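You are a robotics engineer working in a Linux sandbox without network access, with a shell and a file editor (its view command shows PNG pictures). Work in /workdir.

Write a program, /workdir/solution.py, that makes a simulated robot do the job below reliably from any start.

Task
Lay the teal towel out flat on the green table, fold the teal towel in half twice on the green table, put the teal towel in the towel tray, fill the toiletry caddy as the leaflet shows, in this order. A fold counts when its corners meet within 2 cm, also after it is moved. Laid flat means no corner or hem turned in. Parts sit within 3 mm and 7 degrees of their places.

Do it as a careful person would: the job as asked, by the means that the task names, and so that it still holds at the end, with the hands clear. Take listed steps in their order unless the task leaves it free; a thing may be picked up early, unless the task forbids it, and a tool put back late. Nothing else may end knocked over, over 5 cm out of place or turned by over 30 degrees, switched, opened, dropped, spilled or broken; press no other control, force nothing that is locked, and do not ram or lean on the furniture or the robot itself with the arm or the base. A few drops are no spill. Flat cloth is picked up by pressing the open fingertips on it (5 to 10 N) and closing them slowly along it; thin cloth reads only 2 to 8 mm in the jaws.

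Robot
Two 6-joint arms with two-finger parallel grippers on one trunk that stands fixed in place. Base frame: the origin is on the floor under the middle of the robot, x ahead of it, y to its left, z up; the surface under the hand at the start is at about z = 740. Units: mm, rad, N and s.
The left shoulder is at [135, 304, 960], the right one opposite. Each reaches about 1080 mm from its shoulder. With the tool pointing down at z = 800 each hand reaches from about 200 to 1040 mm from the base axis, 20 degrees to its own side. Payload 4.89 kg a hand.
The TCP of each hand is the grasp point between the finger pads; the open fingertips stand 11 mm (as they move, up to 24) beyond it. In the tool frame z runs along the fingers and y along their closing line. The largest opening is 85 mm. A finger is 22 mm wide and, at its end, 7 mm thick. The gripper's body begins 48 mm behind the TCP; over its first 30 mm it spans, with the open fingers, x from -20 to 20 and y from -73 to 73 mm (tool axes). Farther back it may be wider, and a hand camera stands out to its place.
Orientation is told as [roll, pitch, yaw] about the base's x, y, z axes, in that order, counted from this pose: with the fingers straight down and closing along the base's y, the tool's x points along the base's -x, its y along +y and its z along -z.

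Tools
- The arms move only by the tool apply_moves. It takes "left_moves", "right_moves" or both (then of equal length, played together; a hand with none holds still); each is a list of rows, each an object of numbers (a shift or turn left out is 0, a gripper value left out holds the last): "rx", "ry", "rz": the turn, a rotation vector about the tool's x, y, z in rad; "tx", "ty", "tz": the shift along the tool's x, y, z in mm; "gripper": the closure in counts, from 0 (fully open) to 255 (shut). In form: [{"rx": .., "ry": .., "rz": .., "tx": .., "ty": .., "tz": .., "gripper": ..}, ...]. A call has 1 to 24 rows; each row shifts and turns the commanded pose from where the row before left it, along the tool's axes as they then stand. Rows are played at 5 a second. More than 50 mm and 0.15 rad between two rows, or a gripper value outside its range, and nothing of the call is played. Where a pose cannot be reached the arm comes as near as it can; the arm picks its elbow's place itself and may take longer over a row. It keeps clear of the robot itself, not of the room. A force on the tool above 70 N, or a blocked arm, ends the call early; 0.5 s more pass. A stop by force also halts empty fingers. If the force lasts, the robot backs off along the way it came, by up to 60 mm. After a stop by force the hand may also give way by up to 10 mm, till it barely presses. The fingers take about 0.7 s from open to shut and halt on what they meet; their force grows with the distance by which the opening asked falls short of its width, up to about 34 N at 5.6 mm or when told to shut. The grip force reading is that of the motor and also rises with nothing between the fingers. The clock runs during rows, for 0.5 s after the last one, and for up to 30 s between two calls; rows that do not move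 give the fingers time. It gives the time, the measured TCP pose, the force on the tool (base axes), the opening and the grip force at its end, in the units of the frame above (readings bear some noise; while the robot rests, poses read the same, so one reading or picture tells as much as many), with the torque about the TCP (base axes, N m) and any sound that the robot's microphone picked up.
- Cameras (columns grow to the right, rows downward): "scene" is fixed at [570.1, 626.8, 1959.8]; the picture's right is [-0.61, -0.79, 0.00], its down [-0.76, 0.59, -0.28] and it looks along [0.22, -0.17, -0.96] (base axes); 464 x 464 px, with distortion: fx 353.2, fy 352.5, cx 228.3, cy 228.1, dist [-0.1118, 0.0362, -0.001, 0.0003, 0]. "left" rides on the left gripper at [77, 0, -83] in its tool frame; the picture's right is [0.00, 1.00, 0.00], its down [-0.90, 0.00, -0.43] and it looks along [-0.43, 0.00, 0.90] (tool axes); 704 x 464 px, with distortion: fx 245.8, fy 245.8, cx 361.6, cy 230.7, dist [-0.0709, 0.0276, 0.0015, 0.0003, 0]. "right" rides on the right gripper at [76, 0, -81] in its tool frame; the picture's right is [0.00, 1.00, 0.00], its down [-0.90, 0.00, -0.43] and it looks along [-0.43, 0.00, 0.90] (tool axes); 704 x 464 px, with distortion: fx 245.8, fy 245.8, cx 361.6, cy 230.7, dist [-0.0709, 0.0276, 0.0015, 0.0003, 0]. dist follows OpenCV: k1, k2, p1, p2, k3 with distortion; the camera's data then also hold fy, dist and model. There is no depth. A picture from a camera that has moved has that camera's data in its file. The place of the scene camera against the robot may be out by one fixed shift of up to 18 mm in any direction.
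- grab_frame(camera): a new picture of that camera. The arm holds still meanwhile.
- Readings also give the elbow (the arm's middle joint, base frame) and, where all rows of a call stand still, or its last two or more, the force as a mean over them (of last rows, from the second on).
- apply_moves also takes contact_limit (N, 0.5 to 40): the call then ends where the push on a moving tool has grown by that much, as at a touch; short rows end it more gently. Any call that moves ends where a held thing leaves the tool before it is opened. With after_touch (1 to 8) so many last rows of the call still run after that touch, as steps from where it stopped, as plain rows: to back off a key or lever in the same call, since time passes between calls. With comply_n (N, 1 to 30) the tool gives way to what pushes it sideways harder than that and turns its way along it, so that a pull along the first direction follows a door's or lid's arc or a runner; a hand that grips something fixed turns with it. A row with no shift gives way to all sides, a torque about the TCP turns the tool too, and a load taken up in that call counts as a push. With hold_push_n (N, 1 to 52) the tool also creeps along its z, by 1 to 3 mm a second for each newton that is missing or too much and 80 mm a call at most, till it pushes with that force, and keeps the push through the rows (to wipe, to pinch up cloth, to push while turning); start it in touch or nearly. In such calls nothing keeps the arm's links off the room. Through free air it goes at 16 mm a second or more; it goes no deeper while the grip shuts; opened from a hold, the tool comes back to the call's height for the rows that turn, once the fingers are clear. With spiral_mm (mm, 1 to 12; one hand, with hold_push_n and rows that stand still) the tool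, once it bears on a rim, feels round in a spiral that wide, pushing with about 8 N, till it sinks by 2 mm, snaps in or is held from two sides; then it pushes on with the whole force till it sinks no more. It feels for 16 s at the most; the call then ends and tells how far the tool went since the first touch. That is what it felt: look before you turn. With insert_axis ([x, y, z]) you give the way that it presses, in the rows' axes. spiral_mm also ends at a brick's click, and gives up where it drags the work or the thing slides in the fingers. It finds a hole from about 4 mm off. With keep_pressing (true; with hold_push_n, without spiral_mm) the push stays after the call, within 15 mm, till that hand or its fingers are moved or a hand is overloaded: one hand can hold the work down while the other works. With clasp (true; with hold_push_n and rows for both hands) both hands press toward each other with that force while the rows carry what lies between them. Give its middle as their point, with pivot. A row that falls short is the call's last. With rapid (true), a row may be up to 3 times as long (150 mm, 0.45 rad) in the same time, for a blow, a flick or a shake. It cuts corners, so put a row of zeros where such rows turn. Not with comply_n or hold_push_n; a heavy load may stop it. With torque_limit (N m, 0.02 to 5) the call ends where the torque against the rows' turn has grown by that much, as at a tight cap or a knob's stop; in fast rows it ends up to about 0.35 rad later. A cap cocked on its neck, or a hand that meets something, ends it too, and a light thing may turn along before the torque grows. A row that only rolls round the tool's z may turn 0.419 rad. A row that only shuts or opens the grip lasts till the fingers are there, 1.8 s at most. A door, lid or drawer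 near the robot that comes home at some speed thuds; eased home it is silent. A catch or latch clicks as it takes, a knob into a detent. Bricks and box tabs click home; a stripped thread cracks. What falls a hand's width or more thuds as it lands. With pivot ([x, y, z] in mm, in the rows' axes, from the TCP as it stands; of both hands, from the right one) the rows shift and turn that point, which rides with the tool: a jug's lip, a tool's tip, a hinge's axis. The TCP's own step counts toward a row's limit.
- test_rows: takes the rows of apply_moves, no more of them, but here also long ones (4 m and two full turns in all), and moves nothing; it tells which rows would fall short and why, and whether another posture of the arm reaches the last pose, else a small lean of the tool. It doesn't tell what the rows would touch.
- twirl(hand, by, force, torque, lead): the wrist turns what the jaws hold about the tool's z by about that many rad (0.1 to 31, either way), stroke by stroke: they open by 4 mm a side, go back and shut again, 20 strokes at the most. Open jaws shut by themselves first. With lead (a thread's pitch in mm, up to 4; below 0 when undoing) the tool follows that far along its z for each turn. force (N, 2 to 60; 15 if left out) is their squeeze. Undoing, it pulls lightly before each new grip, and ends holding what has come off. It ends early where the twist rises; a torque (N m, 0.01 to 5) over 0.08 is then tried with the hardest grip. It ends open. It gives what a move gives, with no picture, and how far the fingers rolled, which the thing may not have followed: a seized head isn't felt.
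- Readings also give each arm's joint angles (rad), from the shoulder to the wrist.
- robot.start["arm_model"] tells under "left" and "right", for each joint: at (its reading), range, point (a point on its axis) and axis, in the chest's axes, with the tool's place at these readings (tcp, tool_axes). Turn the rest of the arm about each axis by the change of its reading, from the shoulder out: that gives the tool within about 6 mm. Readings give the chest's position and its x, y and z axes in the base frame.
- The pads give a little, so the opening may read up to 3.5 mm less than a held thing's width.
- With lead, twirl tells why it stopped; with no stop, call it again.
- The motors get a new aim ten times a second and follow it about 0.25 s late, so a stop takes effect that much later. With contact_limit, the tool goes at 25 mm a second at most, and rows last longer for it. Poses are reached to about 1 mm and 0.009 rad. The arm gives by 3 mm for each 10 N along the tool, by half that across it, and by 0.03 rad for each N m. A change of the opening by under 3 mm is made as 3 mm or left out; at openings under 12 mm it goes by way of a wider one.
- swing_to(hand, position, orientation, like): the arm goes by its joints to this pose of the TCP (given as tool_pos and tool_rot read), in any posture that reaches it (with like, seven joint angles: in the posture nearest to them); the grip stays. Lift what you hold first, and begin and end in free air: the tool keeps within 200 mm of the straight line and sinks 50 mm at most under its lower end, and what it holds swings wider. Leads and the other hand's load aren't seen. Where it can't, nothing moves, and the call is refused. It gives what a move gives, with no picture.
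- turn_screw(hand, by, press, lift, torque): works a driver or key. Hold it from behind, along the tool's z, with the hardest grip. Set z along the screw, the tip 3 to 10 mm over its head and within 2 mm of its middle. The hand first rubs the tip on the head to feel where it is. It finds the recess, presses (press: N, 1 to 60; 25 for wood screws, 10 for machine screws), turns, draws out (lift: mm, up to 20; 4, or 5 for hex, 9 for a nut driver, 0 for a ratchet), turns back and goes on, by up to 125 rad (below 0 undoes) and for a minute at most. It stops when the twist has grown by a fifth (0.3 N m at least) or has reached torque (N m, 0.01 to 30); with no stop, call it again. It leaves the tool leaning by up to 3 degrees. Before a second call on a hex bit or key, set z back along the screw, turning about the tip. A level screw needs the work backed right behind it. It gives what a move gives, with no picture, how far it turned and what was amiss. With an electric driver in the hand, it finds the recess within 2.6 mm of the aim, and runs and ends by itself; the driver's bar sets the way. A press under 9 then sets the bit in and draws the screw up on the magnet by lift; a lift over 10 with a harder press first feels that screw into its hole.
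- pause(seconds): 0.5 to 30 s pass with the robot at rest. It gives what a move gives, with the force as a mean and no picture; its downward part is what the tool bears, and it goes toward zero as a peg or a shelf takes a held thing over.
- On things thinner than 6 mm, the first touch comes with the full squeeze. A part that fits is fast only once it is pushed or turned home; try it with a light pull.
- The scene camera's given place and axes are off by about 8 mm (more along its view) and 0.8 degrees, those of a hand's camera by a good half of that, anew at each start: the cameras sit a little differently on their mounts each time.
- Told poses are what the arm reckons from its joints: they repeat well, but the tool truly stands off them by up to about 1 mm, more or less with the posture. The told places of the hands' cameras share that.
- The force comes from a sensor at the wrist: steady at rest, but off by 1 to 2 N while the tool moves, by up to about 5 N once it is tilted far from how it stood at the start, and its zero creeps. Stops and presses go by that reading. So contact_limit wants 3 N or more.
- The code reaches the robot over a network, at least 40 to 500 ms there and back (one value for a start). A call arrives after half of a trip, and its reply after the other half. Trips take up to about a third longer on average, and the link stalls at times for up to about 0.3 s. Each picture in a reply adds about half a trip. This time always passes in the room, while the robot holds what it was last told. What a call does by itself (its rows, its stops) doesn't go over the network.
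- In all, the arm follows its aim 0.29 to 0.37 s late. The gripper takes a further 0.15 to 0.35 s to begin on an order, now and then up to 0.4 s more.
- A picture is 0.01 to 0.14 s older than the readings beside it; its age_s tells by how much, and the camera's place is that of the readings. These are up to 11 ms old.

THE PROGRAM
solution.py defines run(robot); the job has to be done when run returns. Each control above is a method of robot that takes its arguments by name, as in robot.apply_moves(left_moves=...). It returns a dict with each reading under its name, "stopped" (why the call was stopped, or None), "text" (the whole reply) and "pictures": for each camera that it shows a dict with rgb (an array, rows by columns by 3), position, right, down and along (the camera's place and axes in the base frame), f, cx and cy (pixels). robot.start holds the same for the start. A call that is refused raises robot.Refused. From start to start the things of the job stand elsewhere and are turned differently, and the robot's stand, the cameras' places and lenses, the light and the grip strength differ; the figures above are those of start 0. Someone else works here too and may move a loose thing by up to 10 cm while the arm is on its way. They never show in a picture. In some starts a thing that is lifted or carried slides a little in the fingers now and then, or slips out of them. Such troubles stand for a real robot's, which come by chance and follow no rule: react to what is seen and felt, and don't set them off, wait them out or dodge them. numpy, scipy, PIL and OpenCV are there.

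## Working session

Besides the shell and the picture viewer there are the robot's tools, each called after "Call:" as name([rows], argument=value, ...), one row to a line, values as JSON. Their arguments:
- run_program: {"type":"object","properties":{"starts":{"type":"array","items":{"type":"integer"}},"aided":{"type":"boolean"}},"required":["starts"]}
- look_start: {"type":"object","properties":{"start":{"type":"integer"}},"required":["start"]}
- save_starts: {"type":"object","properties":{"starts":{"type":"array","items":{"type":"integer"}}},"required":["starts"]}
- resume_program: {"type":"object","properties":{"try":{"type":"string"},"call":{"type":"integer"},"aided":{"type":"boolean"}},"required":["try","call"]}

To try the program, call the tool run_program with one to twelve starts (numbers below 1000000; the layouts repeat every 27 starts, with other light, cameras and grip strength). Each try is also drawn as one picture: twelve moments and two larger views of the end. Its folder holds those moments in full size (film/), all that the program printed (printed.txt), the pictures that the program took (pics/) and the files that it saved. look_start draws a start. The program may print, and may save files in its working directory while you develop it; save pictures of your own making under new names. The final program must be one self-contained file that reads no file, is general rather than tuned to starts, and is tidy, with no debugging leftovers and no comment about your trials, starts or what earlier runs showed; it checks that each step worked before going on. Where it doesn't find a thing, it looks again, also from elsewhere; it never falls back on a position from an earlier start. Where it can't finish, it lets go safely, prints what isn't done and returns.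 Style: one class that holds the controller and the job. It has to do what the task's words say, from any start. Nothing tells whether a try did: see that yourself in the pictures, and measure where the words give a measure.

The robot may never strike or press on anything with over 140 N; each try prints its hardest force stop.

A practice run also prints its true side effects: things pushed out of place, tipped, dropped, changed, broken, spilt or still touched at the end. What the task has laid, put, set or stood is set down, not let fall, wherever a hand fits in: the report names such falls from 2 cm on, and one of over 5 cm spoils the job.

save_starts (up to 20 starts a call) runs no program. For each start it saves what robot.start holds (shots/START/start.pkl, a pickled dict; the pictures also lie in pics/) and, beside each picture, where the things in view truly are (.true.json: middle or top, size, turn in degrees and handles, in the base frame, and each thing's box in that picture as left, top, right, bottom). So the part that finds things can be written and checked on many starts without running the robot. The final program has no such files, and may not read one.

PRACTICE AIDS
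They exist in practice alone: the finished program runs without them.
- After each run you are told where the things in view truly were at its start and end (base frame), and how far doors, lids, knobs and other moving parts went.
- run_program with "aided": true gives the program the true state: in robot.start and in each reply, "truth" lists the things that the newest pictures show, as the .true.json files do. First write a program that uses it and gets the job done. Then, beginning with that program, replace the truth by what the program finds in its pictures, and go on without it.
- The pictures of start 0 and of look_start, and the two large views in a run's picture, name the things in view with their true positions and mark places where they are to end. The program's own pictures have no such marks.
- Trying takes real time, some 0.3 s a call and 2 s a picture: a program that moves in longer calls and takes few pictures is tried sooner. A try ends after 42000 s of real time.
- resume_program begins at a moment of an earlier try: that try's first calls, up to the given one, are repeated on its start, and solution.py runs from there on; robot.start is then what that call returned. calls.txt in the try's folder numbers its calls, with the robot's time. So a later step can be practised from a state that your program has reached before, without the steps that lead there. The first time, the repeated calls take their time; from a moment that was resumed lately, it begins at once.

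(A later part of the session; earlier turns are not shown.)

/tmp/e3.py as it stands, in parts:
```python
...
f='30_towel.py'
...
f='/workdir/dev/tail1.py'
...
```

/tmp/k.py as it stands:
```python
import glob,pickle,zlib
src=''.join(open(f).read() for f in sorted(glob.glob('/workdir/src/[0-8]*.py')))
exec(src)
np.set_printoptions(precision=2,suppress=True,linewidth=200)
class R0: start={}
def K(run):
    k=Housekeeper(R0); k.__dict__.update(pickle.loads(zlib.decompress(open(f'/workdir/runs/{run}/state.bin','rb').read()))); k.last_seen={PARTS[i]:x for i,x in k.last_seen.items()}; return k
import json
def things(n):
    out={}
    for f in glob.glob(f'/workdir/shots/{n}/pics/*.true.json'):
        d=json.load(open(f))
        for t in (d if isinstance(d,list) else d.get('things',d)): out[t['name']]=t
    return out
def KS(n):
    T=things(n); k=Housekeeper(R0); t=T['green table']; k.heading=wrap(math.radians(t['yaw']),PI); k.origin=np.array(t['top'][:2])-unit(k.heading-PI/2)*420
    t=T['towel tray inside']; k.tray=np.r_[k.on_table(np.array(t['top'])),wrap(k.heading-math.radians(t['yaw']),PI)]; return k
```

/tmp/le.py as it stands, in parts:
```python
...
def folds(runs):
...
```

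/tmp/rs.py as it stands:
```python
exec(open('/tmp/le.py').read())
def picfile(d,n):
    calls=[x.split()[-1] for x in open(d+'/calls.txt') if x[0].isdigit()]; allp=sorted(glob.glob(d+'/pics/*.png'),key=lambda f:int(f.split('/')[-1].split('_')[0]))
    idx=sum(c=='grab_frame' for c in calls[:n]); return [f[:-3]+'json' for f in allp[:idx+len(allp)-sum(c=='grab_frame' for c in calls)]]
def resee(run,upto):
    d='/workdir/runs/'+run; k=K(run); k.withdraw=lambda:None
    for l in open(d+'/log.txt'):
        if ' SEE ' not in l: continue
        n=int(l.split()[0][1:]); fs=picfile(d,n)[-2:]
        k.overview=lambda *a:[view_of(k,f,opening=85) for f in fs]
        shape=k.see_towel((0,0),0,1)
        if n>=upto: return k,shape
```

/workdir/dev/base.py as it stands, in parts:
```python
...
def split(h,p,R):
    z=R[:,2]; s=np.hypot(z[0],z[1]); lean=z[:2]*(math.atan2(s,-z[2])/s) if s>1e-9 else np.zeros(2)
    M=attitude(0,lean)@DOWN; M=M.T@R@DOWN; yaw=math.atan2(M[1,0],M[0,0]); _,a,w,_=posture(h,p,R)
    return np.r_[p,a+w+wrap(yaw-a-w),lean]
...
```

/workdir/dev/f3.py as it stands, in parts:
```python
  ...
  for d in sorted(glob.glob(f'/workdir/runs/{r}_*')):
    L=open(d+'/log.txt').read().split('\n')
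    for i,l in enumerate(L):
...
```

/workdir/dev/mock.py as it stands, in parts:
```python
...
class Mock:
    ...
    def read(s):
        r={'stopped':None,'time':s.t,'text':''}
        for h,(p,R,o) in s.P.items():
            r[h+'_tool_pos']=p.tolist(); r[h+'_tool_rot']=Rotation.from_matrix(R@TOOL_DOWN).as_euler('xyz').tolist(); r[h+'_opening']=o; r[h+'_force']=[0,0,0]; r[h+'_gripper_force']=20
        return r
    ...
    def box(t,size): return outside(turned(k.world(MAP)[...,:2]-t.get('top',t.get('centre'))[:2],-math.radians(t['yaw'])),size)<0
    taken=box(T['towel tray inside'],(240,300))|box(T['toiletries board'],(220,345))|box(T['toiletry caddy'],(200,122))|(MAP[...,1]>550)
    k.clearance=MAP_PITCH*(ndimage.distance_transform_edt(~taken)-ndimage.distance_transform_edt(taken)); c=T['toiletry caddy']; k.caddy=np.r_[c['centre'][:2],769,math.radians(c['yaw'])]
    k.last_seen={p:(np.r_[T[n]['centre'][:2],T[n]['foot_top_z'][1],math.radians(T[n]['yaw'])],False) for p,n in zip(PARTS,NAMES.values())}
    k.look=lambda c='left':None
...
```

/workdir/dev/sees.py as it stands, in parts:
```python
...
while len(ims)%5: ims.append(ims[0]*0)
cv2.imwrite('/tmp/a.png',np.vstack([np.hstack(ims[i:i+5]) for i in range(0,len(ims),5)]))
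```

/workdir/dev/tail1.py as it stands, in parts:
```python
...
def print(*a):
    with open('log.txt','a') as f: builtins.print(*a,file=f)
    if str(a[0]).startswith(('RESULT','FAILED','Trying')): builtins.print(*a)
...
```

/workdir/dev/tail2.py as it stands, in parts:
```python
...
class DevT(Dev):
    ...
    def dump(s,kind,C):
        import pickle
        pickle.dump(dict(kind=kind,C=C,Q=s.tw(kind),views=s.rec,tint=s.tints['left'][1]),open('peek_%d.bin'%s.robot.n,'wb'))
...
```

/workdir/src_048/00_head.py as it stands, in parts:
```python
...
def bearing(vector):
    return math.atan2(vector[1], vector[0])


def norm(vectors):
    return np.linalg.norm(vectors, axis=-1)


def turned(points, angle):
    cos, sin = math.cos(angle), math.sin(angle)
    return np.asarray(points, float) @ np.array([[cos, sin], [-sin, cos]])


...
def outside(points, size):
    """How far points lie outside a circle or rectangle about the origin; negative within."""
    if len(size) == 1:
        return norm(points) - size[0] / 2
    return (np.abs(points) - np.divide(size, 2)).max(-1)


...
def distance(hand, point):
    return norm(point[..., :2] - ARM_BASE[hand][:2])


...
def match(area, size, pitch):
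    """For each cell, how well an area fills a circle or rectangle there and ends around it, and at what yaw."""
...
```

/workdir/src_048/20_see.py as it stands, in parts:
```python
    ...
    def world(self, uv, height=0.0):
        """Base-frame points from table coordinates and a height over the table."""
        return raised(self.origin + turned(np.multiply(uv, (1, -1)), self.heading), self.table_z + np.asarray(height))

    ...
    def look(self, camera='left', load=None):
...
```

```bash
cd /workdir; python3 - <<'E'
exec(open('/tmp/rs.py').read())
for n in range(27):
    T=things(n); k=KS(n); b=T['toiletries board']
    out=[]
    for name,t in T.items():
        if 'tilt' in t and 'centre' in t and name not in('toiletries board',):
            rel=turned(np.subtract(t['centre'][:2],b['centre'][:2]),-math.radians(b['yaw']))
            if t['tilt']>1 or outside(rel,(220,345))>-8 and outside(rel,(220,345))<120: out.append((name,t['tilt'],rel.round().tolist(),t['foot_top_z']))
    if out: print(n,out)
d='/workdir/runs/049_start50'; fs=picfile(d,776)[-4:]
ims=[cv2.imread(f[:-4]+'png')[60:330,200:530] for f in fs]
fs=picfile(d,870)[-4:]
ims2=[cv2.imread(f[:-4]+'png')[60:330,200:530] for f in fs]
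cv2.imwrite('/tmp/a.png',np.vstack([np.hstack(ims),np.hstack(ims2)]))
E
```

```text
0 [('conditioner bottle', 0, [104.0, -13.0], [749.0, 826.0])]
1 [('body lotion bottle', 0, [103.0, -52.0], [749.0, 826.0]), ('lip balm tin', 0, [61.0, -168.0], [749.0, 772.0])]
4 [('lip balm tin', 0, [106.0, -153.0], [749.0, 772.0])]
5 [('shower gel bottle', 90, [149.0, -21.0], [737.0, 772.0]), ('pot lid', 0, [2.0, -165.0], [749.0, 766.0])]
6 [('lip balm tin', 0, [103.0, -136.0], [749.0, 772.0])]
8 [('lip balm tin', 0, [84.0, -165.0], [749.0, 772.0])]
9 [('lip balm tin', 0, [103.0, -109.0], [749.0, 772.0])]
13 [('conditioner bottle', 90, [150.0, -68.0], [738.0, 772.0])]
16 [('body lotion bottle', 0, [107.0, -81.0], [749.0, 826.0])]
17 [('body lotion bottle', 0, [108.0, -67.0], [749.0, 826.0]), ('pot lid', 0, [-21.0, -168.0], [749.0, 766.0])]
18 [('lip balm tin', 0, [104.0, -141.0], [749.0, 772.0])]
20 [('shower gel bottle', 90, [157.0, -170.0], [737.0, 772.0]), ('body lotion bottle', 0, [105.0, -69.0], [749.0, 826.0])]
21 [('body lotion bottle', 0, [103.0, -93.0], [749.0, 826.0])]
22 [('conditioner bottle', 0, [104.0, 52.0], [749.0, 826.0])]
23 [('shower gel bottle', 0, [104.0, -84.0], [749.0, 826.0]), ('lip balm tin', 27, [119.0, -147.0], [738.0, 777.0])]
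24 [('pot lid', 0, [-18.0, -165.0], [749.0, 766.0])]
25 [('lip balm tin', 27, [120.0, -124.0], [736.0, 778.0])]
26 [('conditioner bottle', 90, [151.0, 31.0], [734.0, 776.0]), ('lip balm tin', 0, [109.0, -126.0], [749.0, 772.0])]
```

View /tmp/a.png

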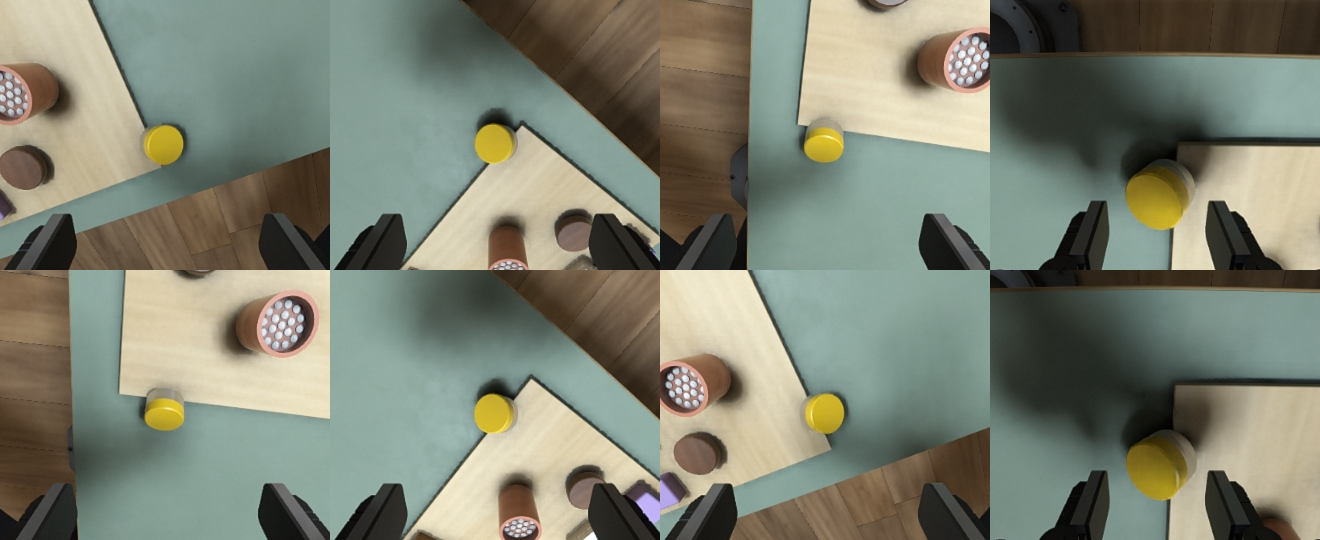

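```bash
cd /workdir; cat > dev/bal.py <<'E'
import re,sys,glob,numpy as np,itertools
np.set_printoptions(precision=1,suppress=True,linewidth=200)
def pts(s): return np.array([list(map(float,m.split(','))) for m in re.findall(r'\((-?\d+,-?\d+,-?\d+)\)',s)])
S=[]
for r in sys.argv[1:]:
  for d in sorted(glob.glob(f'/workdir/runs/{r}_*')):
    for l in open(d+'/log.txt'):
        if re.match(r'#\d+ t\d+ gap ',l):
            q=pts(l); q=q[np.lexsort((-q[:,1],q[:,2]))]; S.append(q[:,:2]-q[1,:2])
S=np.array(S); print(len(S),'rel L2 mean',S.mean(0).ravel(),'sd',S.std(0).ravel())
C=np.array([(0,-2),(-2,-2),(2,2),(4,4)])
gap=lambda P:np.linalg.norm(P[:,:,None]-P[:,None],axis=-1).max((1,2))
R=[]
for su,sv,d in itertools.product(range(-7,3),range(-7,3),range(-4,5)):
    P=S+np.array([(0,-d),(0,0),(su,sv),(su,sv+.8*d)]); g=np.maximum(gap(P)-1,gap(P+C)); R.append(((1/(1+np.exp((g-17)/1.2))).mean(),su,sv,d,g.mean()))
for r in sorted(R)[::-1][:8]+[r for r in R if r[1:4]==(0,0,0)]: print('%.2f'%r[0],r[1:4],'%.1f'%r[4])
E
python3 dev/bal.py 049; python3 dev/f3.py 045 048 049 | tail -32; grep -c "left the tool" runs/04[589]*/log.txt | tr '\n' ' ' | sed 's/runs\///g;s/\/log.txt//g'
```

```text
23 rel L2 mean [ 0.4  7.9  0.   0.  -0.7 -2.9  0.2  7. ] sd [5.4 4.2 0.  0.  4.8 3.3 4.4 4.6]
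0.44 (-2, -1, -3) 18.0
0.44 (-2, -2, -2) 18.0
0.44 (-3, -1, -2) 17.8
0.43 (-3, 0, -3) 17.8
0.43 (-3, -2, -2) 18.1
0.43 (-4, -1, -2) 18.0
0.43 (-3, -1, -3) 18.1
0.43 (-2, 0, -4) 18.0
0.33 (0, 0, 0) 18.4
045_0   D134  -2  10  -2  -2   2   2   4  14 | change   4  -2  -0  -6   0   6  -1   5 | max 17 17 22 27 at [ -91. -126.]
045_1   D148   8  12  -0   1   0  -1   4   4 | change  -0  -2  -4  -1   4   1   5   4 | max 15 16 15 16 at [ -98. -120.]
045_12  D148  -6   8   3   4  -3  -4  -6   8 | change  -1  -2  -3  -3   3   3   5   6 | max 13 14 15 15 at [ -98. -119.]
045_14  D138   4  20  -4  -2   4   2  -6  -2 | change   0  -2  -0  -2   0   2   2   5 | max 24 23 25 24 at [ -89. -121.]
045_15  D144  -4  15   0   3   0  -3 -16   6 | change   0  -4  -3  -3   3   3   6   6 | max 18 19 20 17 at [ -95. -118.]
045_20  D148   6  12   2   4  -2  -4   0   8 | change  -2  -3  -4  -4   4   4   4   7 | max 18 16 16 16 at [ -98. -121.]
045_22  D148  -8 -12  -0  12   0 -12 -20 -14 | change  -4  -3  -1  -4   1   4   4   5 | max 32 32 31 25 at [-101. -110.]
045_3   D142   5  10   0   2   0  -2   7  10 | change  -2  -2  -3  -2   3   2   2   6 | max 14 13 14 20 at [ -96. -121.]
045_4   D148  -3  10  -7  -5   7   5  -5   5 | change   2  -2  -1  -1   1   1   4   3 | max 17 13 19 19 at [-100. -111.]
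048_0   D138  -4  17  -2   2   2  -2  -8   4 | change   2  -2  -2  -3   2   3   4   1 | max 20 21 25 16 at [ -90. -124.]
048_16  D148   3   9  -1   2   1  -2  -2  11 | change  -3  -4  -2  -2   2   2   4   3 | max 13 12 12 15 at [ -94. -120.]
048_21  D148 -10  10   2   2  -2  -2  -4  10 | change  -0  -3  -2  -2   2   2   3   6 | max 14 15 16 17 at [ -96. -117.]
048_4   D148   1  14   1   2  -1  -2  -4   2 | change   1  -1  -2  -2   2   2   4   4 | max 15 18 18 14 at [ -97. -121.]
048_5   D148   2   5   2   2  -2  -2   1   9 | change  -3  -0  -3  -2   3   2   3   5 | max 11  9 13 15 at [ -99. -117.]
048_9   D148 -11   6   2   5  -2  -5  -5  12 | change  -4   1  -2  -3   2   3   4   6 | max 17 16 21 19 at [-100. -114.]
049_30  D138   4  16  -2   2   2  -2  -0   4 | change   2   1  -2  -2   2   2   5   4 | max 17 18 20 20 at [ -92. -124.]
049_35  D148  -2  12  -2   1   2  -1  -4   5 | change   2  -4  -1  -4   1   4   5   4 | max 14 16 15 12 at [ -96. -117.]
049_39  D148   0  10   0   2   0  -2  -1   6 | change   1   2  -3  -1   3   1   6   4 | max 12 17 17 13 at [ -98. -118.]
049_40  D148   0  16   0   3  -0  -3  -2   1 | change   1  -3  -2  -3   2   3   4   3 | max 19 19 21 14 at [ -98. -119.]
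049_42  D144   2   8   2   2  -2  -2   2  10 | change  -3  -1  -3  -2   3   2   2   6 | max 14 13 14 18 at [ -96. -122.]
049_46  D148   1  12  -1   0   1  -0   2   6 | change   2  -2  -1  -2   1   2   2   5 | max 12 12 15 13 at [-104. -115.]
049_50  D148   4  12   3   4  -3  -4  -3   5 | change   1  -3  -1  -2   1   2   2   6 | max 17 19 18 13 at [ -96. -120.]
[ 0.3 -2.  -2.  -2.3  2.   2.3  3.8  4.7]
[2.2 1.5 1.  1.1 1.  1.1 1.6 1.3]
045_start0:0 045_start1:1 045_start12:0 045_start14:0 045_start15:0 045_start16:0 045_start20:0 045_start22:0 045_start3:0 045_start4:0 045_start5:0 045_start9:0 048_start0:0 048_start10:0 048_start11:0 048_start14:1 048_start16:0 048_start2:0 048_start21:0 048_start22:0 048_start4:1 048_start5:0 048_start7:0 048_start9:0 049_start28:0 049_start30:0 049_start33:2 049_start35:0 049_start39:0 049_start40:1 049_start42:0 049_start45:0 049_start46:2 049_start47:0 049_start50:0 049_start53:1 
```

```bash
cd /workdir; cat > /tmp/b2.py <<'E'
import sys; sys.argv=['','049']
exec(open('/workdir/dev/bal.py').read().split('R=[]')[0])
y=lambda g:(1/(1+np.exp((g-17.5)/1.0))).mean()
sh=list(itertools.product(range(-12,9),range(-12,9)))
for name,c in (('creep',C),('half',C/2),('none',C*0)):
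  for d in (-2,0):
    G=np.array([np.maximum(gap(P)-1,gap(P+c)) for su,sv in sh for P in [S+np.array([(0,-d),(0,0),(su,sv),(su,sv+.8*d)])]])
    b=np.argmax([y(g) for g in G]); print(name,d,'fixed %.2f'%y(G[b]),sh[b],'ideal %.2f'%y(G.min(0)))
E
python3 /tmp/b2.py; cat > /tmp/le4.py <<'E'
exec(open('/tmp/le.py').read())
rows=[]
for d in folds(['045','048','049']):
    low=d['low']; A=bearing(low[1]-low[0]); rel=lambda P,B: turned((P-B)[:,:2],-A)
    fin=rel(d['fin'],d['finlow']); look=rel(d['tips'],low); tips=rel(d['endtips'],low); end=rel(d['end'],d['endtips'])
    far=distance('right',d['k'].world(low[0,:2]))>960
    rows.append(dict(ang=math.degrees(A)-d['spot'][2],lead=d['lead'],h=look[:,0].mean(),lenR=look[0,1],lenL=look[1,1],far=far*1.,tRu=tips[0,0],tLu=tips[1,0],tsk=tips[0,1]-tips[1,1],
        zR=d['end'][0,2]-d['endtips'][0,2],zL=d['end'][1,2]-d['endtips'][1,2],eR=end[0,0],eL=end[1,0],Ru=fin[0,0]-tips[0,0],Rv=fin[0,1]-tips[0,1],Lu=fin[1,0]-tips[1,0],Lv=fin[1,1]-tips[1,1],RuL=fin[0,0]-tips[1,0]))
D={k:np.array([r[k] for r in rows]) for k in rows[0]}; pickle.dump(D,open('/tmp/f1.pkl','wb'))
def reg(y,xs):
    X=np.array([D[x] for x in xs]+[np.ones(len(rows))]).T
    b=np.linalg.lstsq(X,D[y],rcond=None)[0]; H=X@np.linalg.pinv(X); r=(D[y]-X@b)/(1-np.diag(H)); return r.std(),b
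print(len(rows),{k:'%.1f/%.1f'%(v.mean(),v.std()) for k,v in D.items()})
for y in ('Lu','RuL','Lv','Rv'):
    print(y)
    for F in ('ang lead h lenR lenL far tRu tLu tsk'.split(),'ang lead h lenR lenL far tRu tLu tsk zR zL eR eL'.split()):
      for n in (1,2,3):
        r=min(((*reg(y,c),c) for c in itertools.combinations(F,n)),key=lambda r:r[0]); print('   %.2f'%r[0],r[2],r[1])
E
python3 /tmp/le4.py
```

```text
23 rel L2 mean [ 0.4  7.9  0.   0.  -0.7 -2.9  0.2  7. ] sd [5.4 4.2 0.  0.  4.8 3.3 4.4 4.6]
creep -2 fixed 0.49 (-2, -2) ideal 0.73
creep 0 fixed 0.47 (-4, -3) ideal 0.72
half -2 fixed 0.64 (-2, 1) ideal 0.79
half 0 fixed 0.62 (-2, 0) ideal 0.78
none -2 fixed 0.75 (0, 4) ideal 0.83
none 0 fixed 0.73 (-1, 2) ideal 0.83
56 {'ang': '1.3/1.5', 'lead': '-3.2/10.9', 'h': '0.0/6.3', 'lenR': '206.3/12.4', 'lenL': '203.3/14.4', 'far': '0.5/0.5', 'tRu': '14.8/3.1', 'tLu': '-9.7/3.0', 'tsk': '-1.7/3.7', 'zR': '1.3/6.4', 'zL': '-1.7/4.6', 'eR': '-8.0/3.3', 'eL': '14.7/2.6', 'Ru': '-8.6/4.4', 'Rv': '-23.2/5.4', 'Lu': '10.4/3.7', 'Lv': '-24.2/4.6', 'RuL': '15.9/4.1'}
Lu
   3.32 ('lead',) [ 0.16 10.93]
   3.07 ('ang', 'h') [-1.04 -0.24 11.74]
   2.77 ('ang', 'h', 'tRu') [-1.05 -0.29  0.45  5.04]
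   3.32 ('lead',) [ 0.16 10.93]
   3.07 ('ang', 'h') [-1.04 -0.24 11.74]
   2.77 ('ang', 'h', 'tRu') [-1.05 -0.29  0.45  5.04]
RuL
   3.99 ('ang',) [-0.97 17.13]
   3.80 ('h', 'tRu') [-0.24  0.5   8.51]
   3.58 ('ang', 'h', 'tRu') [-0.93 -0.23  0.5   9.67]
   3.99 ('ang',) [-0.97 17.13]
   3.80 ('h', 'tRu') [-0.24  0.5   8.51]
   3.58 ('ang', 'h', 'tRu') [-0.93 -0.23  0.5   9.67]
Lv
   3.65 ('lenL',) [  0.21 -67.14]
   3.32 ('ang', 'lenL') [  1.09   0.21 -68.44]
   3.14 ('ang', 'lenL', 'far') [  1.15   0.22  -2.51 -69.98]
   3.65 ('lenL',) [  0.21 -67.14]
   3.32 ('ang', 'lenL') [  1.09   0.21 -68.44]
   3.14 ('ang', 'lenL', 'far') [  1.15   0.22  -2.51 -69.98]
Rv
   4.71 ('lenR',) [  0.23 -71.25]
   4.36 ('lenR', 'far') [  0.24  -3.83 -69.98]
   4.20 ('lenR', 'far', 'tLu') [  0.23  -3.33  -0.43 -72.87]
   4.71 ('lenR',) [  0.23 -71.25]
   4.36 ('lenR', 'far') [  0.24  -3.83 -69.98]
   4.20 ('lenR', 'far', 'tLu') [  0.23  -3.33  -0.43 -72.87]
```

```bash
cd /workdir; wc -l src/*.py; ls dev; cat /tmp/ed.py; ls runs | tail -30
```

```text
  362 src/00_head.py
   80 src/10_motion.py
  149 src/20_see.py
  578 src/30_towel.py
   48 src/35_job.py
  341 src/40_caddy.py
    4 src/90_run.py
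 1562 total
bal.py
base.py
build.sh
cal021.pkl
drapep.py
e1.py
e10.py
e11.py
e12.py
e13.py
e14.py
e15.py
e16.py
e17.py
e18.py
e19.py
e2.py
e3.py
e4.py
e5.py
e6.py
e7.py
e8.py
e9.py
f1.py
f1b.py
f2.py
f3.py
fold1stat.py
foldstat.py
lab1.py
lab2.py
labels.py
lane.py
last.sh
lay.py
lay2.py
layouts.py
leaf.py
leaf2.py
lg.sh
map.py
mk.py
mkx.py
mock.py
mont.py
oo.py
ortho.py
pinchstat.py
pk.py
r1.py
r2.py
r3.py
r4.py
r5.py
r6.py
r7.py
reachtab.py
replay.py
rx.py
sees.py
sheet.py
stack.py
t1.py
tail1.py
tail2.py
tailp.py
tails.py
tailt.py
tailv.py
tray2.py
traytab.py
v1.py
v2.py
v3.py
v4.py
v5.py
vis.py
x1.py
x2.py
x3.py
import re
def sub(f,a,b,n=1):
    p='/workdir/src/'+f; s=open(p).read(); assert s.count(a)>=1,(f,a); open(p,'w').write(s.replace(a,b) if n==0 else s.replace(a,b,n))
def between(f,a,z,b):
    p='/workdir/src/'+f; s=open(p).read(); i=s.index(a); j=s.index(z,i) if z else len(s); open(p,'w').write(s[:i]+b+s[j:])
045_start3
045_start4
045_start5
045_start9
046_start14
047_start14
048_start0
048_start10
048_start11
048_start14
048_start16
048_start2
048_start21
048_start22
048_start4
048_start5
048_start7
048_start9
049_start28
049_start30
049_start33
049_start35
049_start39
049_start40
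049_start42
049_start45
049_start46
049_start47
049_start50
049_start53
```

```bash
cd /workdir; cat src/00_head.py src/10_motion.py
```

```text
"""Lay a towel flat, fold it twice, put it in its tray and fill a toiletry caddy.

Lengths are in mm and angles in rad. Towel work is planned in table coordinates (u, v):
u runs along the near edge toward the tray, v runs into the table from that edge.
"""
import itertools
import math
from collections import namedtuple

import cv2
import numpy as np
from scipy import ndimage, optimize
from scipy.spatial.transform import Rotation

PI = math.pi
UP = np.array([0.0, 0.0, 1.0])

# Robot
HANDS = ('left', 'right')
TOOL_DOWN = np.diag([-1.0, 1.0, -1.0])
ARM_BASE = {'left': np.array([60.0, 420.0, 960.0]), 'right': np.array([60.0, -420.0, 960.0])}
MAX_STRETCH = 812.0
MAX_WRIST = 2.9
NEAREST_WRIST = 342.0
TIP = 24.0
HAND_HULL = np.array([(sign * x, side * y, z) for sign in (-1, 1) for side in (-1, 1) for x, y, z in (
    (11, 25, TIP), (11, 45, -15), (20, 0, -48), (20, 40, -48), (20, 73, -48), (42, 25, -78))] + [(95, -22, -70), (95, 22, -70), (60, 0, -70)])

# Colours as log(R/G), log(B/G), log(G), each relative to the table top
PALETTE = {
    'table': (0, 0, -.1), 'teal': (-.39, .11, -.4), 'board': (.23, -.11, -.1), 'wood': (.33, -.28, 0),
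    'dark wood': (.38, -.38, -.8), 'white': (.12, .1, .3), 'grey': (.1, .05, -.5), 'green': (-.27, -.24, -.45),
    'pink': (.53, .22, -.3), 'blue': (-.33, .5, -.5), 'orange': (.6, -.62, -.3), 'lavender': (.24, .38, 0),
    'yellow': (.27, -1, .1), 'terracotta': (.52, -.15, -.25), 'brown': (.41, -.13, -.68)}

# Towel and tray
TOWEL_WIDTH = 295.0
TOWEL_LENGTH = 410.0
LAYER = 5.0
INSET = 16.0
OVERHANG = 27.0
FOLDED_SIZES = {1: (208.0, 304.0), 2: (151.0, 208.0)}
LAYER_CREEP = np.array([(0, -2), (-3, -3), (3, 3), (4, 5)])
WHOLE_LANE = (-20, 230), 420, 1
TRAY_INSIDE = (228.0, 288.0)
TRAY_HEIGHT = 28.0
MAP_PITCH = 1.5
MAP = np.stack(np.meshgrid(np.arange(-360, 640, MAP_PITCH), np.arange(-90, 600, MAP_PITCH)), -1)

# inward: the direction that halves the corner; flaw: how far it is from a sharp right angle between straight edges
Corner = namedtuple('Corner', 'point inward flaw')
Shape = namedtuple('Shape', 'line corners area')

# Caddy: x runs from the leaflet's left to its right, y from front to back
BOARD_HEIGHT = 9.0
CADDY_SIZE = (200.0, 122.0)
CADDY_HEIGHT = 20.0
POCKET_DEPTH = 10.0
POCKET_PLAY = 1.2
BOTTLE_WIDTH = 30.0
BOTTLE_BODY = 62.0
LABEL_HALF_ANGLE = 1.34

# top: diameter or sides of the top face; foot: the same of what enters a pocket;
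# hold: how far the fingertips reach down from the top; seat: height of the foot over the pocket's floor
Part = namedtuple('Part', 'name colour top foot height hold place seat')
PARTS = (
    Part('shampoo', 'green', (22,), (30,), 77, 12, (-72, 35), 0),
    Part('conditioner', 'pink', (22,), (30,), 77, 12, (-24, 35), 0),
    Part('shower gel', 'blue', (22,), (30,), 77, 12, (24, 35), 0),
    Part('body lotion', 'orange', (22,), (30,), 77, 12, (72, 35), 0),
    Part('lip balm tin', 'yellow', (34,), (34,), 23, 8, (72, -27), 0),
    Part('cotton bud pot', 'terracotta', (40,), (40,), 50, 18, (14, -27), 0),
    Part('soap dish', 'white', (58, 46), (58, 46), 20, 6.5, (-60, -27), 0),
    Part('pot lid', 'brown', (42,), None, 17, 7, (14, -27), 43),
    Part('soap', 'lavender', (44, 32), None, 15.5, 4.5, (-60, -27), 12.5))
BOTTLES = PARTS[:4]


# ---------------------------------------------------------------- geometry

def wrap(angle, period=2 * PI):
    return (angle + period / 2) % period - period / 2


def unit(angle):
    return np.stack([np.cos(angle), np.sin(angle)], -1)


def bearing(vector):
    return math.atan2(vector[1], vector[0])


def norm(vectors):
    return np.linalg.norm(vectors, axis=-1)


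def turned(points, angle):
    cos, sin = math.cos(angle), math.sin(angle)
    return np.asarray(points, float) @ np.array([[cos, sin], [-sin, cos]])


def placed(spot, points):
    """Points given in the axes of a spot (x, y, turn), in the axes that the spot is given in."""
    return spot[:2] + turned(points, spot[2])


def raised(points, z):
    points = np.asarray(points, float)
    return np.concatenate([points, np.broadcast_to(z, points.shape[:-1])[..., None]], -1)


def grid(centre, half, pitch):
    steps = np.arange(-half, half + pitch / 2, pitch)
    return np.stack(np.meshgrid(steps, steps), -1) + centre


def outline(size, count=32):
    """Points and outward normals of a circle (one size) or a rectangle (two), about the origin."""
    if len(size) == 1:
        normals = unit(np.arange(count) * 2 * PI / count)
        return normals * size[0] / 2, normals
    normals = np.repeat(unit(np.arange(4) * PI / 2), count // 4, 0)
    sideways = np.tile(np.linspace(-.7, .7, count // 4), 4)[:, None] * turned(normals, PI / 2)
    return (normals + sideways) * size / 2, normals


def outside(points, size):
    """How far points lie outside a circle or rectangle about the origin; negative within."""
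    if len(size) == 1:
        return norm(points) - size[0] / 2
    return (np.abs(points) - np.divide(size, 2)).max(-1)


def fingertip(opening):
    """How far the fingertips stand beyond the TCP."""
    return np.interp(opening, (23, 44, 58, 85), (24.3, 22.4, 19.8, 11.4))


def attitude(yaw, lean=(0, 0)):
    """Tool axes for a yaw and a lean (a level vector: where the fingers tilt to, and by how much)."""
    turn = Rotation.from_rotvec([lean[1], -lean[0], 0]) * Rotation.from_rotvec([0, 0, yaw])
    return turn.as_matrix() @ TOOL_DOWN


def posture(hand, position, axes):
    """Stretch of the arm, the bearing of its first joint and the turn of its last one for a tool pose."""
    wrist = position - 242 * axes[:, 2] - ARM_BASE[hand]
    radius = math.sqrt(max(wrist[0] ** 2 + wrist[1] ** 2 - 134 ** 2, 1))
    swing = bearing(wrist) + math.atan2(134, radius) * (1 if hand == 'left' else -1)
    ahead = raised(unit(swing), 0)
    link = np.cross(axes[:, 2], np.cross(UP, ahead))
    link /= norm(link)
    turn = math.atan2(np.cross(link, axes[:, 0]) @ axes[:, 2], -link @ axes[:, 0])
    return math.hypot(radius - 100 * link @ ahead, wrist[2] - 100 * link[2]), swing, turn


def coordinates(hand, position, axes):
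    """A pose as position, yaw and lean, the yaw unwrapped so that blending stays in the wrist's range."""
    level = norm(axes[:2, 2])
    lean = axes[:2, 2] * math.atan2(level, -axes[2, 2]) / max(level, 1e-9)
    spin = (attitude(0, lean) @ TOOL_DOWN).T @ axes @ TOOL_DOWN
    yaw = sum(posture(hand, position, axes)[1:])
    return np.r_[position, yaw + wrap(bearing(spin[:, 0]) - yaw), lean]


def azimuth(hand, point):
    return bearing(point[:2] - ARM_BASE[hand][:2])


def distance(hand, point):
    return norm(point[..., :2] - ARM_BASE[hand][:2])


def within_reach(hand, position, axes):
    """The pose, drawn toward the arm's base as far as the arm's length asks."""
    while posture(hand, position, axes)[0] > MAX_STRETCH + 2 and distance(hand, position) > 300:
        position = position - raised(2 * unit(azimuth(hand, position)), 0)
    return position, axes


def aim(hand, tip, yaw, toward, lean=0.0):
    """The pose with the fingertips at a point that leans toward a bearing no more than it has to."""
    for lean in np.arange(lean, max(lean + .01, 1.3), .02):
        axes = attitude(yaw, lean * unit(toward))
        position = tip - TIP * axes[:, 2]
        if posture(hand, position, axes)[0] < MAX_STRETCH:
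            break
    return position, axes


def outward(hand, tip, lean=0.0, roll=0.0):
    """The pose that reaches farthest: leaning away from the arm's base, the camera on top unless rolled."""
    for aside in np.arange(.08, .5, .02):
        toward = azimuth(hand, tip) + (-aside if hand == 'left' else aside)
        pose = aim(hand, tip, toward + PI + roll, toward, lean)
        if abs(posture(hand, *pose)[2]) < MAX_WRIST + .04:
            break
    return pose


# ---------------------------------------------------------------- pictures

def remounted(view, error):
    """The view with its camera shifted and turned by a mount error, in the camera's own axes."""
    position, axes = view['told']
    return dict(view, position=position + error[:3] @ axes, axes=Rotation.from_rotvec(error[3:]).as_matrix() @ axes)


def project(view, points):
    local = (points - view['position']) @ view['axes'].T
    depth = np.maximum(local[..., 2], 1e-3)
    x, y = local[..., 0] / depth, local[..., 1] / depth
    k1, k2, p1, p2, k3 = view['dist']
    r2 = x * x + y * y
    gain = 1 + k1 * r2 + k2 * r2 ** 2 + k3 * r2 ** 3
    pixels = np.stack([view['cx'] + view['f'] * (x * gain + 2 * p1 * x * y + p2 * (r2 + 2 * x * x)),
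                       view['cy'] + view['fy'] * (y * gain + 2 * p2 * x * y + p1 * (r2 + 2 * y * y))], -1)
    return np.where(r2[..., None] < 4, pixels, -1e4)


def sample(view, image, points):
    """An image's values where points (rows by columns by 3) appear; NaN where they are out of sight."""
    return cv2.remap(image, project(view, points).astype(np.float32), None, cv2.INTER_LINEAR,
                     borderMode=cv2.BORDER_CONSTANT, borderValue=(np.nan,) * 4)


def share(views, colours, points):
    """In what share of the views that see them the points have one of these colours."""
    wanted = [list(PALETTE).index(colour) for colour in colours]
    seen = np.array([sample(view, np.where(view['hidden'], np.nan, np.isin(view['label'], wanted)).astype(np.float32),
                            points) for view in views])
    return np.nansum(seen, 0) / np.maximum(np.isfinite(seen).sum(0), 1)


def find_edges(view, points, normals, reach, rising):
    """Search across an outline for its edge; gives which points have one, its pixels and its pixel normals."""
    steps = np.arange(-reach - .5, reach + .6, .25)
    profiles = sample(view, view['contrast'], points[:, None] + steps[:, None] * normals[:, None])
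    slopes = ndimage.gaussian_filter1d(np.nan_to_num(profiles), 2, axis=1, order=1, mode='nearest') * 4
    strength = slopes[..., 0] if rising else norm(slopes)
    rows, best = np.arange(len(points)), strength[:, 2:-2].argmax(1) + 2
    before, peak, after = (strength[rows, best + shift] for shift in (-1, 0, 1))
    found = np.isfinite(profiles).all((1, 2)) & (peak >= np.maximum(before, after)) & (peak > (2 if rising else 5))
    offsets = steps[best] + .125 * np.clip((before - after) / (before - 2 * peak + after - 1e-9), -1, 1)
    edge = (points + offsets[:, None] * normals)[found]
    pixels = project(view, edge)
    across = turned(project(view, edge + .1 * np.cross(normals[found], UP)) - pixels, PI / 2)
    return found, pixels, across / norm(across)[:, None]


def fit_outline(views, model, guess, slack, reaches, rising=False, far_side=False, mount=False):
    """Fit model(parameters) -> (points, normals) to the edges in the views.

    slack holds each parameter's expected spread about the guess. With mount, the last six parameters
    are the camera's mount error. Gives the parameters and the share of the outline that agrees.
    """
    def cameras(x):
        return [remounted(view, x[-6:]) for view in views] if mount else views

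    def misses(x):
        points = model(x)[0]
        return np.concatenate([((project(view, points[used]) - pixels) * across).sum(1)
                               for view, (used, pixels, across) in zip(cameras(x), edges)])

    fitted = guess = np.array(guess, float)
    for reach in reaches:
        points, normals = model(fitted)
        edges, sought = [], 0
        for view in cameras(fitted):
            sight = points - view['position']
            facing = (sight * normals).sum(1) > -.08 * norm(sight) if far_side else np.ones(len(points), bool)
            used = np.flatnonzero(facing & np.isfinite(sample(view, view['contrast'], points[None])[0, :, 0]))
            if len(used):
                found, pixels, across = find_edges(view, points[used], normals[used], reach, rising)
                edges.append((used[found], pixels, across))
            else:
                edges.append((used, np.zeros((0, 2)), np.zeros((0, 2))))
            sought += len(used)
        fitted = optimize.least_squares(lambda x: np.r_[misses(x), (x - guess) / slack * .3], fitted, x_scale=slack,
                                        loss='cauchy', f_scale=reach / 3).x
    return fitted, (np.abs(misses(fitted)) < .7).sum() / max(sought, 24)


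def flat_model(points, normals):
    """Model of a level outline with the parameters x, y, z, yaw."""
    return lambda x: (raised(turned(points, x[3]) + x[:2], x[2]), raised(turned(normals, x[3]), 0))


def match(area, size, pitch):
    """For each cell, how well an area fills a circle or rectangle there and ends around it, and at what yaw."""
    cells = grid(0, pitch * math.ceil((norm(size) / 2 + 7) / pitch), pitch)
    yaws = np.arange(0, PI, PI / 24) if len(size) == 2 else [0.0]
    scores = []
    for yaw in yaws:
        gap = outside(turned(cells, -yaw), size)
        within, around = gap < -1, (gap > 1.5) & (gap < 6)
        scores.append(cv2.filter2D(area, -1, within / within.sum() - around / around.sum(), borderType=cv2.BORDER_CONSTANT))
    return np.max(scores, 0), np.asarray(yaws)[np.argmax(scores, 0)]


def largest(mask):
    labels, count = ndimage.label(mask)
    return labels == np.bincount(labels[mask]).argmax() if count else mask


def lowest_tips(mask, points):
    """The downward tips of the largest patch in a mask over an upright grid of points, its rows rising."""
    mask = largest(mask)
    rows = ndimage.gaussian_filter1d(np.where(mask.any(0), mask.argmax(0), len(mask)).astype(float), .7)
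    tips = np.flatnonzero((rows == ndimage.minimum_filter1d(rows, 21)) & (rows < rows.min() + 50) & mask.any(0))
    return [points[mask[:, column].argmax(), column] for column in tips]


def hem_ends(view, points):
    """How much each point looks like the end of a hem in a view from the side, and where it shows: up and aside."""
    centre = points.mean(0) - view['position']
    ahead = raised(unit(bearing(centre)), 0)
    plane = np.array([np.cross(UP, ahead), UP])
    tint = np.nan_to_num(sample(view, view['tint'], points.mean(0) + grid(0, 70, .5) @ plane))
    teal = ndimage.maximum_filter(ndimage.uniform_filter((tint[..., 0] < -.1) * 1.0, (6, 3)), (1, 7))
    aside, up = (norm(ndimage.gaussian_filter(tint[..., ::2] * (1, .6), (2, 1.5, 0), order)) for order in ((0, 1, 0), (1, 0, 0)))
    rays = points - view['position']
    shown = (rays * (centre @ ahead / (rays @ ahead))[:, None] - centre) @ plane[::-1].T
    return ndimage.map_coordinates(teal * np.tanh(np.maximum(aside - up / 2, 0) / .04), (shown.T + 70) * 2, order=1), shown


def crossing(one, other):
    """Where two rays, each given by its start and a point near its target, pass each other, and by how much they miss."""
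    (a, along_a), (b, along_b) = ((start, through - start) for start, through in (one, other))
    spans = np.linalg.lstsq(np.c_[along_a, -along_b], b - a, rcond=None)[0].clip(.7, 1.3)
    a, b = a + spans[0] * along_a, b + spans[1] * along_b
    return (a + b) / 2, norm(a - b)


def straight_line(points):
    """A point on the line through some points, its direction from the first to the last, and their scatter."""
    centre = points.mean(0)
    _, spread, axes = np.linalg.svd(points - centre, full_matrices=False)
    return centre, axes[0] * np.sign(axes[0] @ (points[-1] - points[0])), spread[1] / math.sqrt(len(points))


def trace(mask):
    """The outline, the convex corners and the area of the largest patch in a mask over MAP."""
    mask = largest(ndimage.binary_opening(mask))
    if mask.sum() < 1500:
        return None
    columns, rows = max(cv2.findContours(mask.astype(np.uint8), cv2.RETR_EXTERNAL, cv2.CHAIN_APPROX_NONE)[0], key=len)[:, 0].T
    line = ndimage.gaussian_filter1d(MAP[rows, columns], 1, axis=0, mode='wrap')
    run = np.cumsum(norm(line - np.roll(line, 1, 0)))
    line = np.stack([np.interp(np.arange(0, run[-1], 2), run, axis, period=run[-1]) for axis in line.T], -1)
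    before, after = line - np.roll(line, 9, 0), np.roll(line, -9, 0) - line
    bend = np.arctan2((turned(before, -PI / 2) * after).sum(1), (before * after).sum(1))
    corners = []
    for index in np.flatnonzero((bend > .8) & (bend == ndimage.maximum_filter1d(bend, 19, mode='wrap'))):
        (a, along_a, rough_a), (b, along_b, rough_b) = (
            straight_line(line[(index + side * np.arange(4, 24)) % len(line)]) for side in (-1, 1))
        point = a + along_a * np.linalg.lstsq(np.c_[along_a, -along_b], b - a, rcond=None)[0][0]
        blunt = norm(line - point).min()
        flaw = 12 * abs(along_a @ along_b) + 3 * (rough_a + rough_b) + blunt
        corners.append(Corner(point if blunt < 10 else line[index], unit(bearing(along_a + along_b)), flaw))
    return Shape(line, corners, cv2.contourArea(line.astype(np.float32)))


class Housekeeper:
    """Controls the robot and does the job."""

    def __init__(self, robot):
        self.robot = robot
        self.reading = robot.start
        self.mount = {camera: np.zeros(6) for camera in (*HANDS, 'scene')}
        self.tints = dict.fromkeys(self.mount, (0, np.float32([-.13, -.1, 5.2])))
        self.table_z = 740.0
        self.origin = self.heading = self.board = self.caddy = None
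        self.towel_view = WHOLE_LANE
        self.clearance = np.full(MAP.shape[:2], 999.0)
        self.last_seen = {}
        self.seated = set()

    # ------------------------------------------------------------ moving

    def pose(self, hand):
        rotation = Rotation.from_euler('xyz', self.reading[hand + '_tool_rot'])
        return np.array(self.reading[hand + '_tool_pos'], float), rotation.as_matrix() @ TOOL_DOWN

    def opening(self, hand):
        return self.reading[hand + '_opening']

    def play(self, rows, **options):
        """Play rows, given by hand, as far as they are in reach; False if a call was stopped."""
        for first in range(0, len(next(iter(rows.values()))), 24):
            moves = {hand + '_moves': rows[hand][first:first + 24] for hand in rows}
            self.reading = self.robot.apply_moves(**moves, **options)
            if self.reading['stopped'] or 'out of reach' in self.reading['text']:
                break
        return not self.reading['stopped']

    def move(self, *stations, step=45.0, opening=None, rest=1, retreat=True, **options):
        """Go through stations, each a dict of hand: (position, axes); False if the hands did not get there.

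        Hands that run into something go back a little on the way that they came.
        """
        rows = {hand: [] for hand in stations[0]}
        path = {hand: [self.pose(hand)] for hand in rows}
        grip = {} if opening is None else {'gripper': round((85 - opening) * 3)}
        for station in stations:
            legs = {hand: (coordinates(hand, *path[hand][-1]), coordinates(hand, *within_reach(hand, *station[hand]))) for hand in rows}
            count = max(math.ceil(max(norm(b[:3] - a[:3]) / step, (abs(b[3] - a[3]) + norm(b[4:] - a[4:])) / .148, .1))
                        for a, b in legs.values())
            for hand, (a, b) in legs.items():
                for blend in np.linspace(a, b, count + 1)[1:]:
                    (position, axes), following = path[hand][-1], attitude(blend[3], blend[4:])
                    change = np.r_[(blend[:3] - position) @ axes, Rotation.from_matrix(axes.T @ following).as_rotvec()]
                    rows[hand].append(dict(zip(('tx', 'ty', 'tz', 'rx', 'ry', 'rz'), change.tolist()), **grip))
                    path[hand].append((blend[:3], following))
        if self.play({hand: rows[hand] + [{}] * rest for hand in rows}, **options):
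            return all(norm(self.pose(hand)[0] - path[hand][-1][0]) < 50 for hand in rows)
        if retreat and any(words in self.reading['stopped'] for words in ('passed its limit', 'something outside')):
            reached = sum(norm([pose[0] for pose in path[hand]] - self.pose(hand)[0]) for hand in rows).argmin()
            self.move({hand: path[hand][max(reached - math.ceil(60 / step), 0)] for hand in rows}, step=8, retreat=False)
        return False

    def shift(self, hands, offset, **options):
        return self.move({hand: (self.pose(hand)[0] + offset, self.pose(hand)[1]) for hand in hands}, **options)

    def set_fingers(self, hands, opening):
        self.play({hand: [{'gripper': round((85 - opening) * 3)}] for hand in hands})

    def go(self, position, axes, **options):
        return self.move({'left': (position, axes)}, **options)

    def park(self, hand):
        """Raise a hand and take it back beside the robot."""
        position, axes = self.pose(hand)
        home = raised(ARM_BASE[hand][:2] + (380, 100 if hand == 'left' else 0), self.table_z + 330)
        inward = (home - position) * (1, 1, 0) * .1
        self.move({hand: (raised((position + inward)[:2], max(position[2], self.table_z + 220)), axes)},
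                  {hand: (home, attitude(0 if hand == 'left' else 1.5))}, opening=85, rest=0)

    def can_turn_to(self, xy, yaw):
        """Whether the left wrist reaches this yaw with the tool upright."""
        return abs(posture('left', raised(xy, 900), attitude(yaw))[2]) < MAX_WRIST
```

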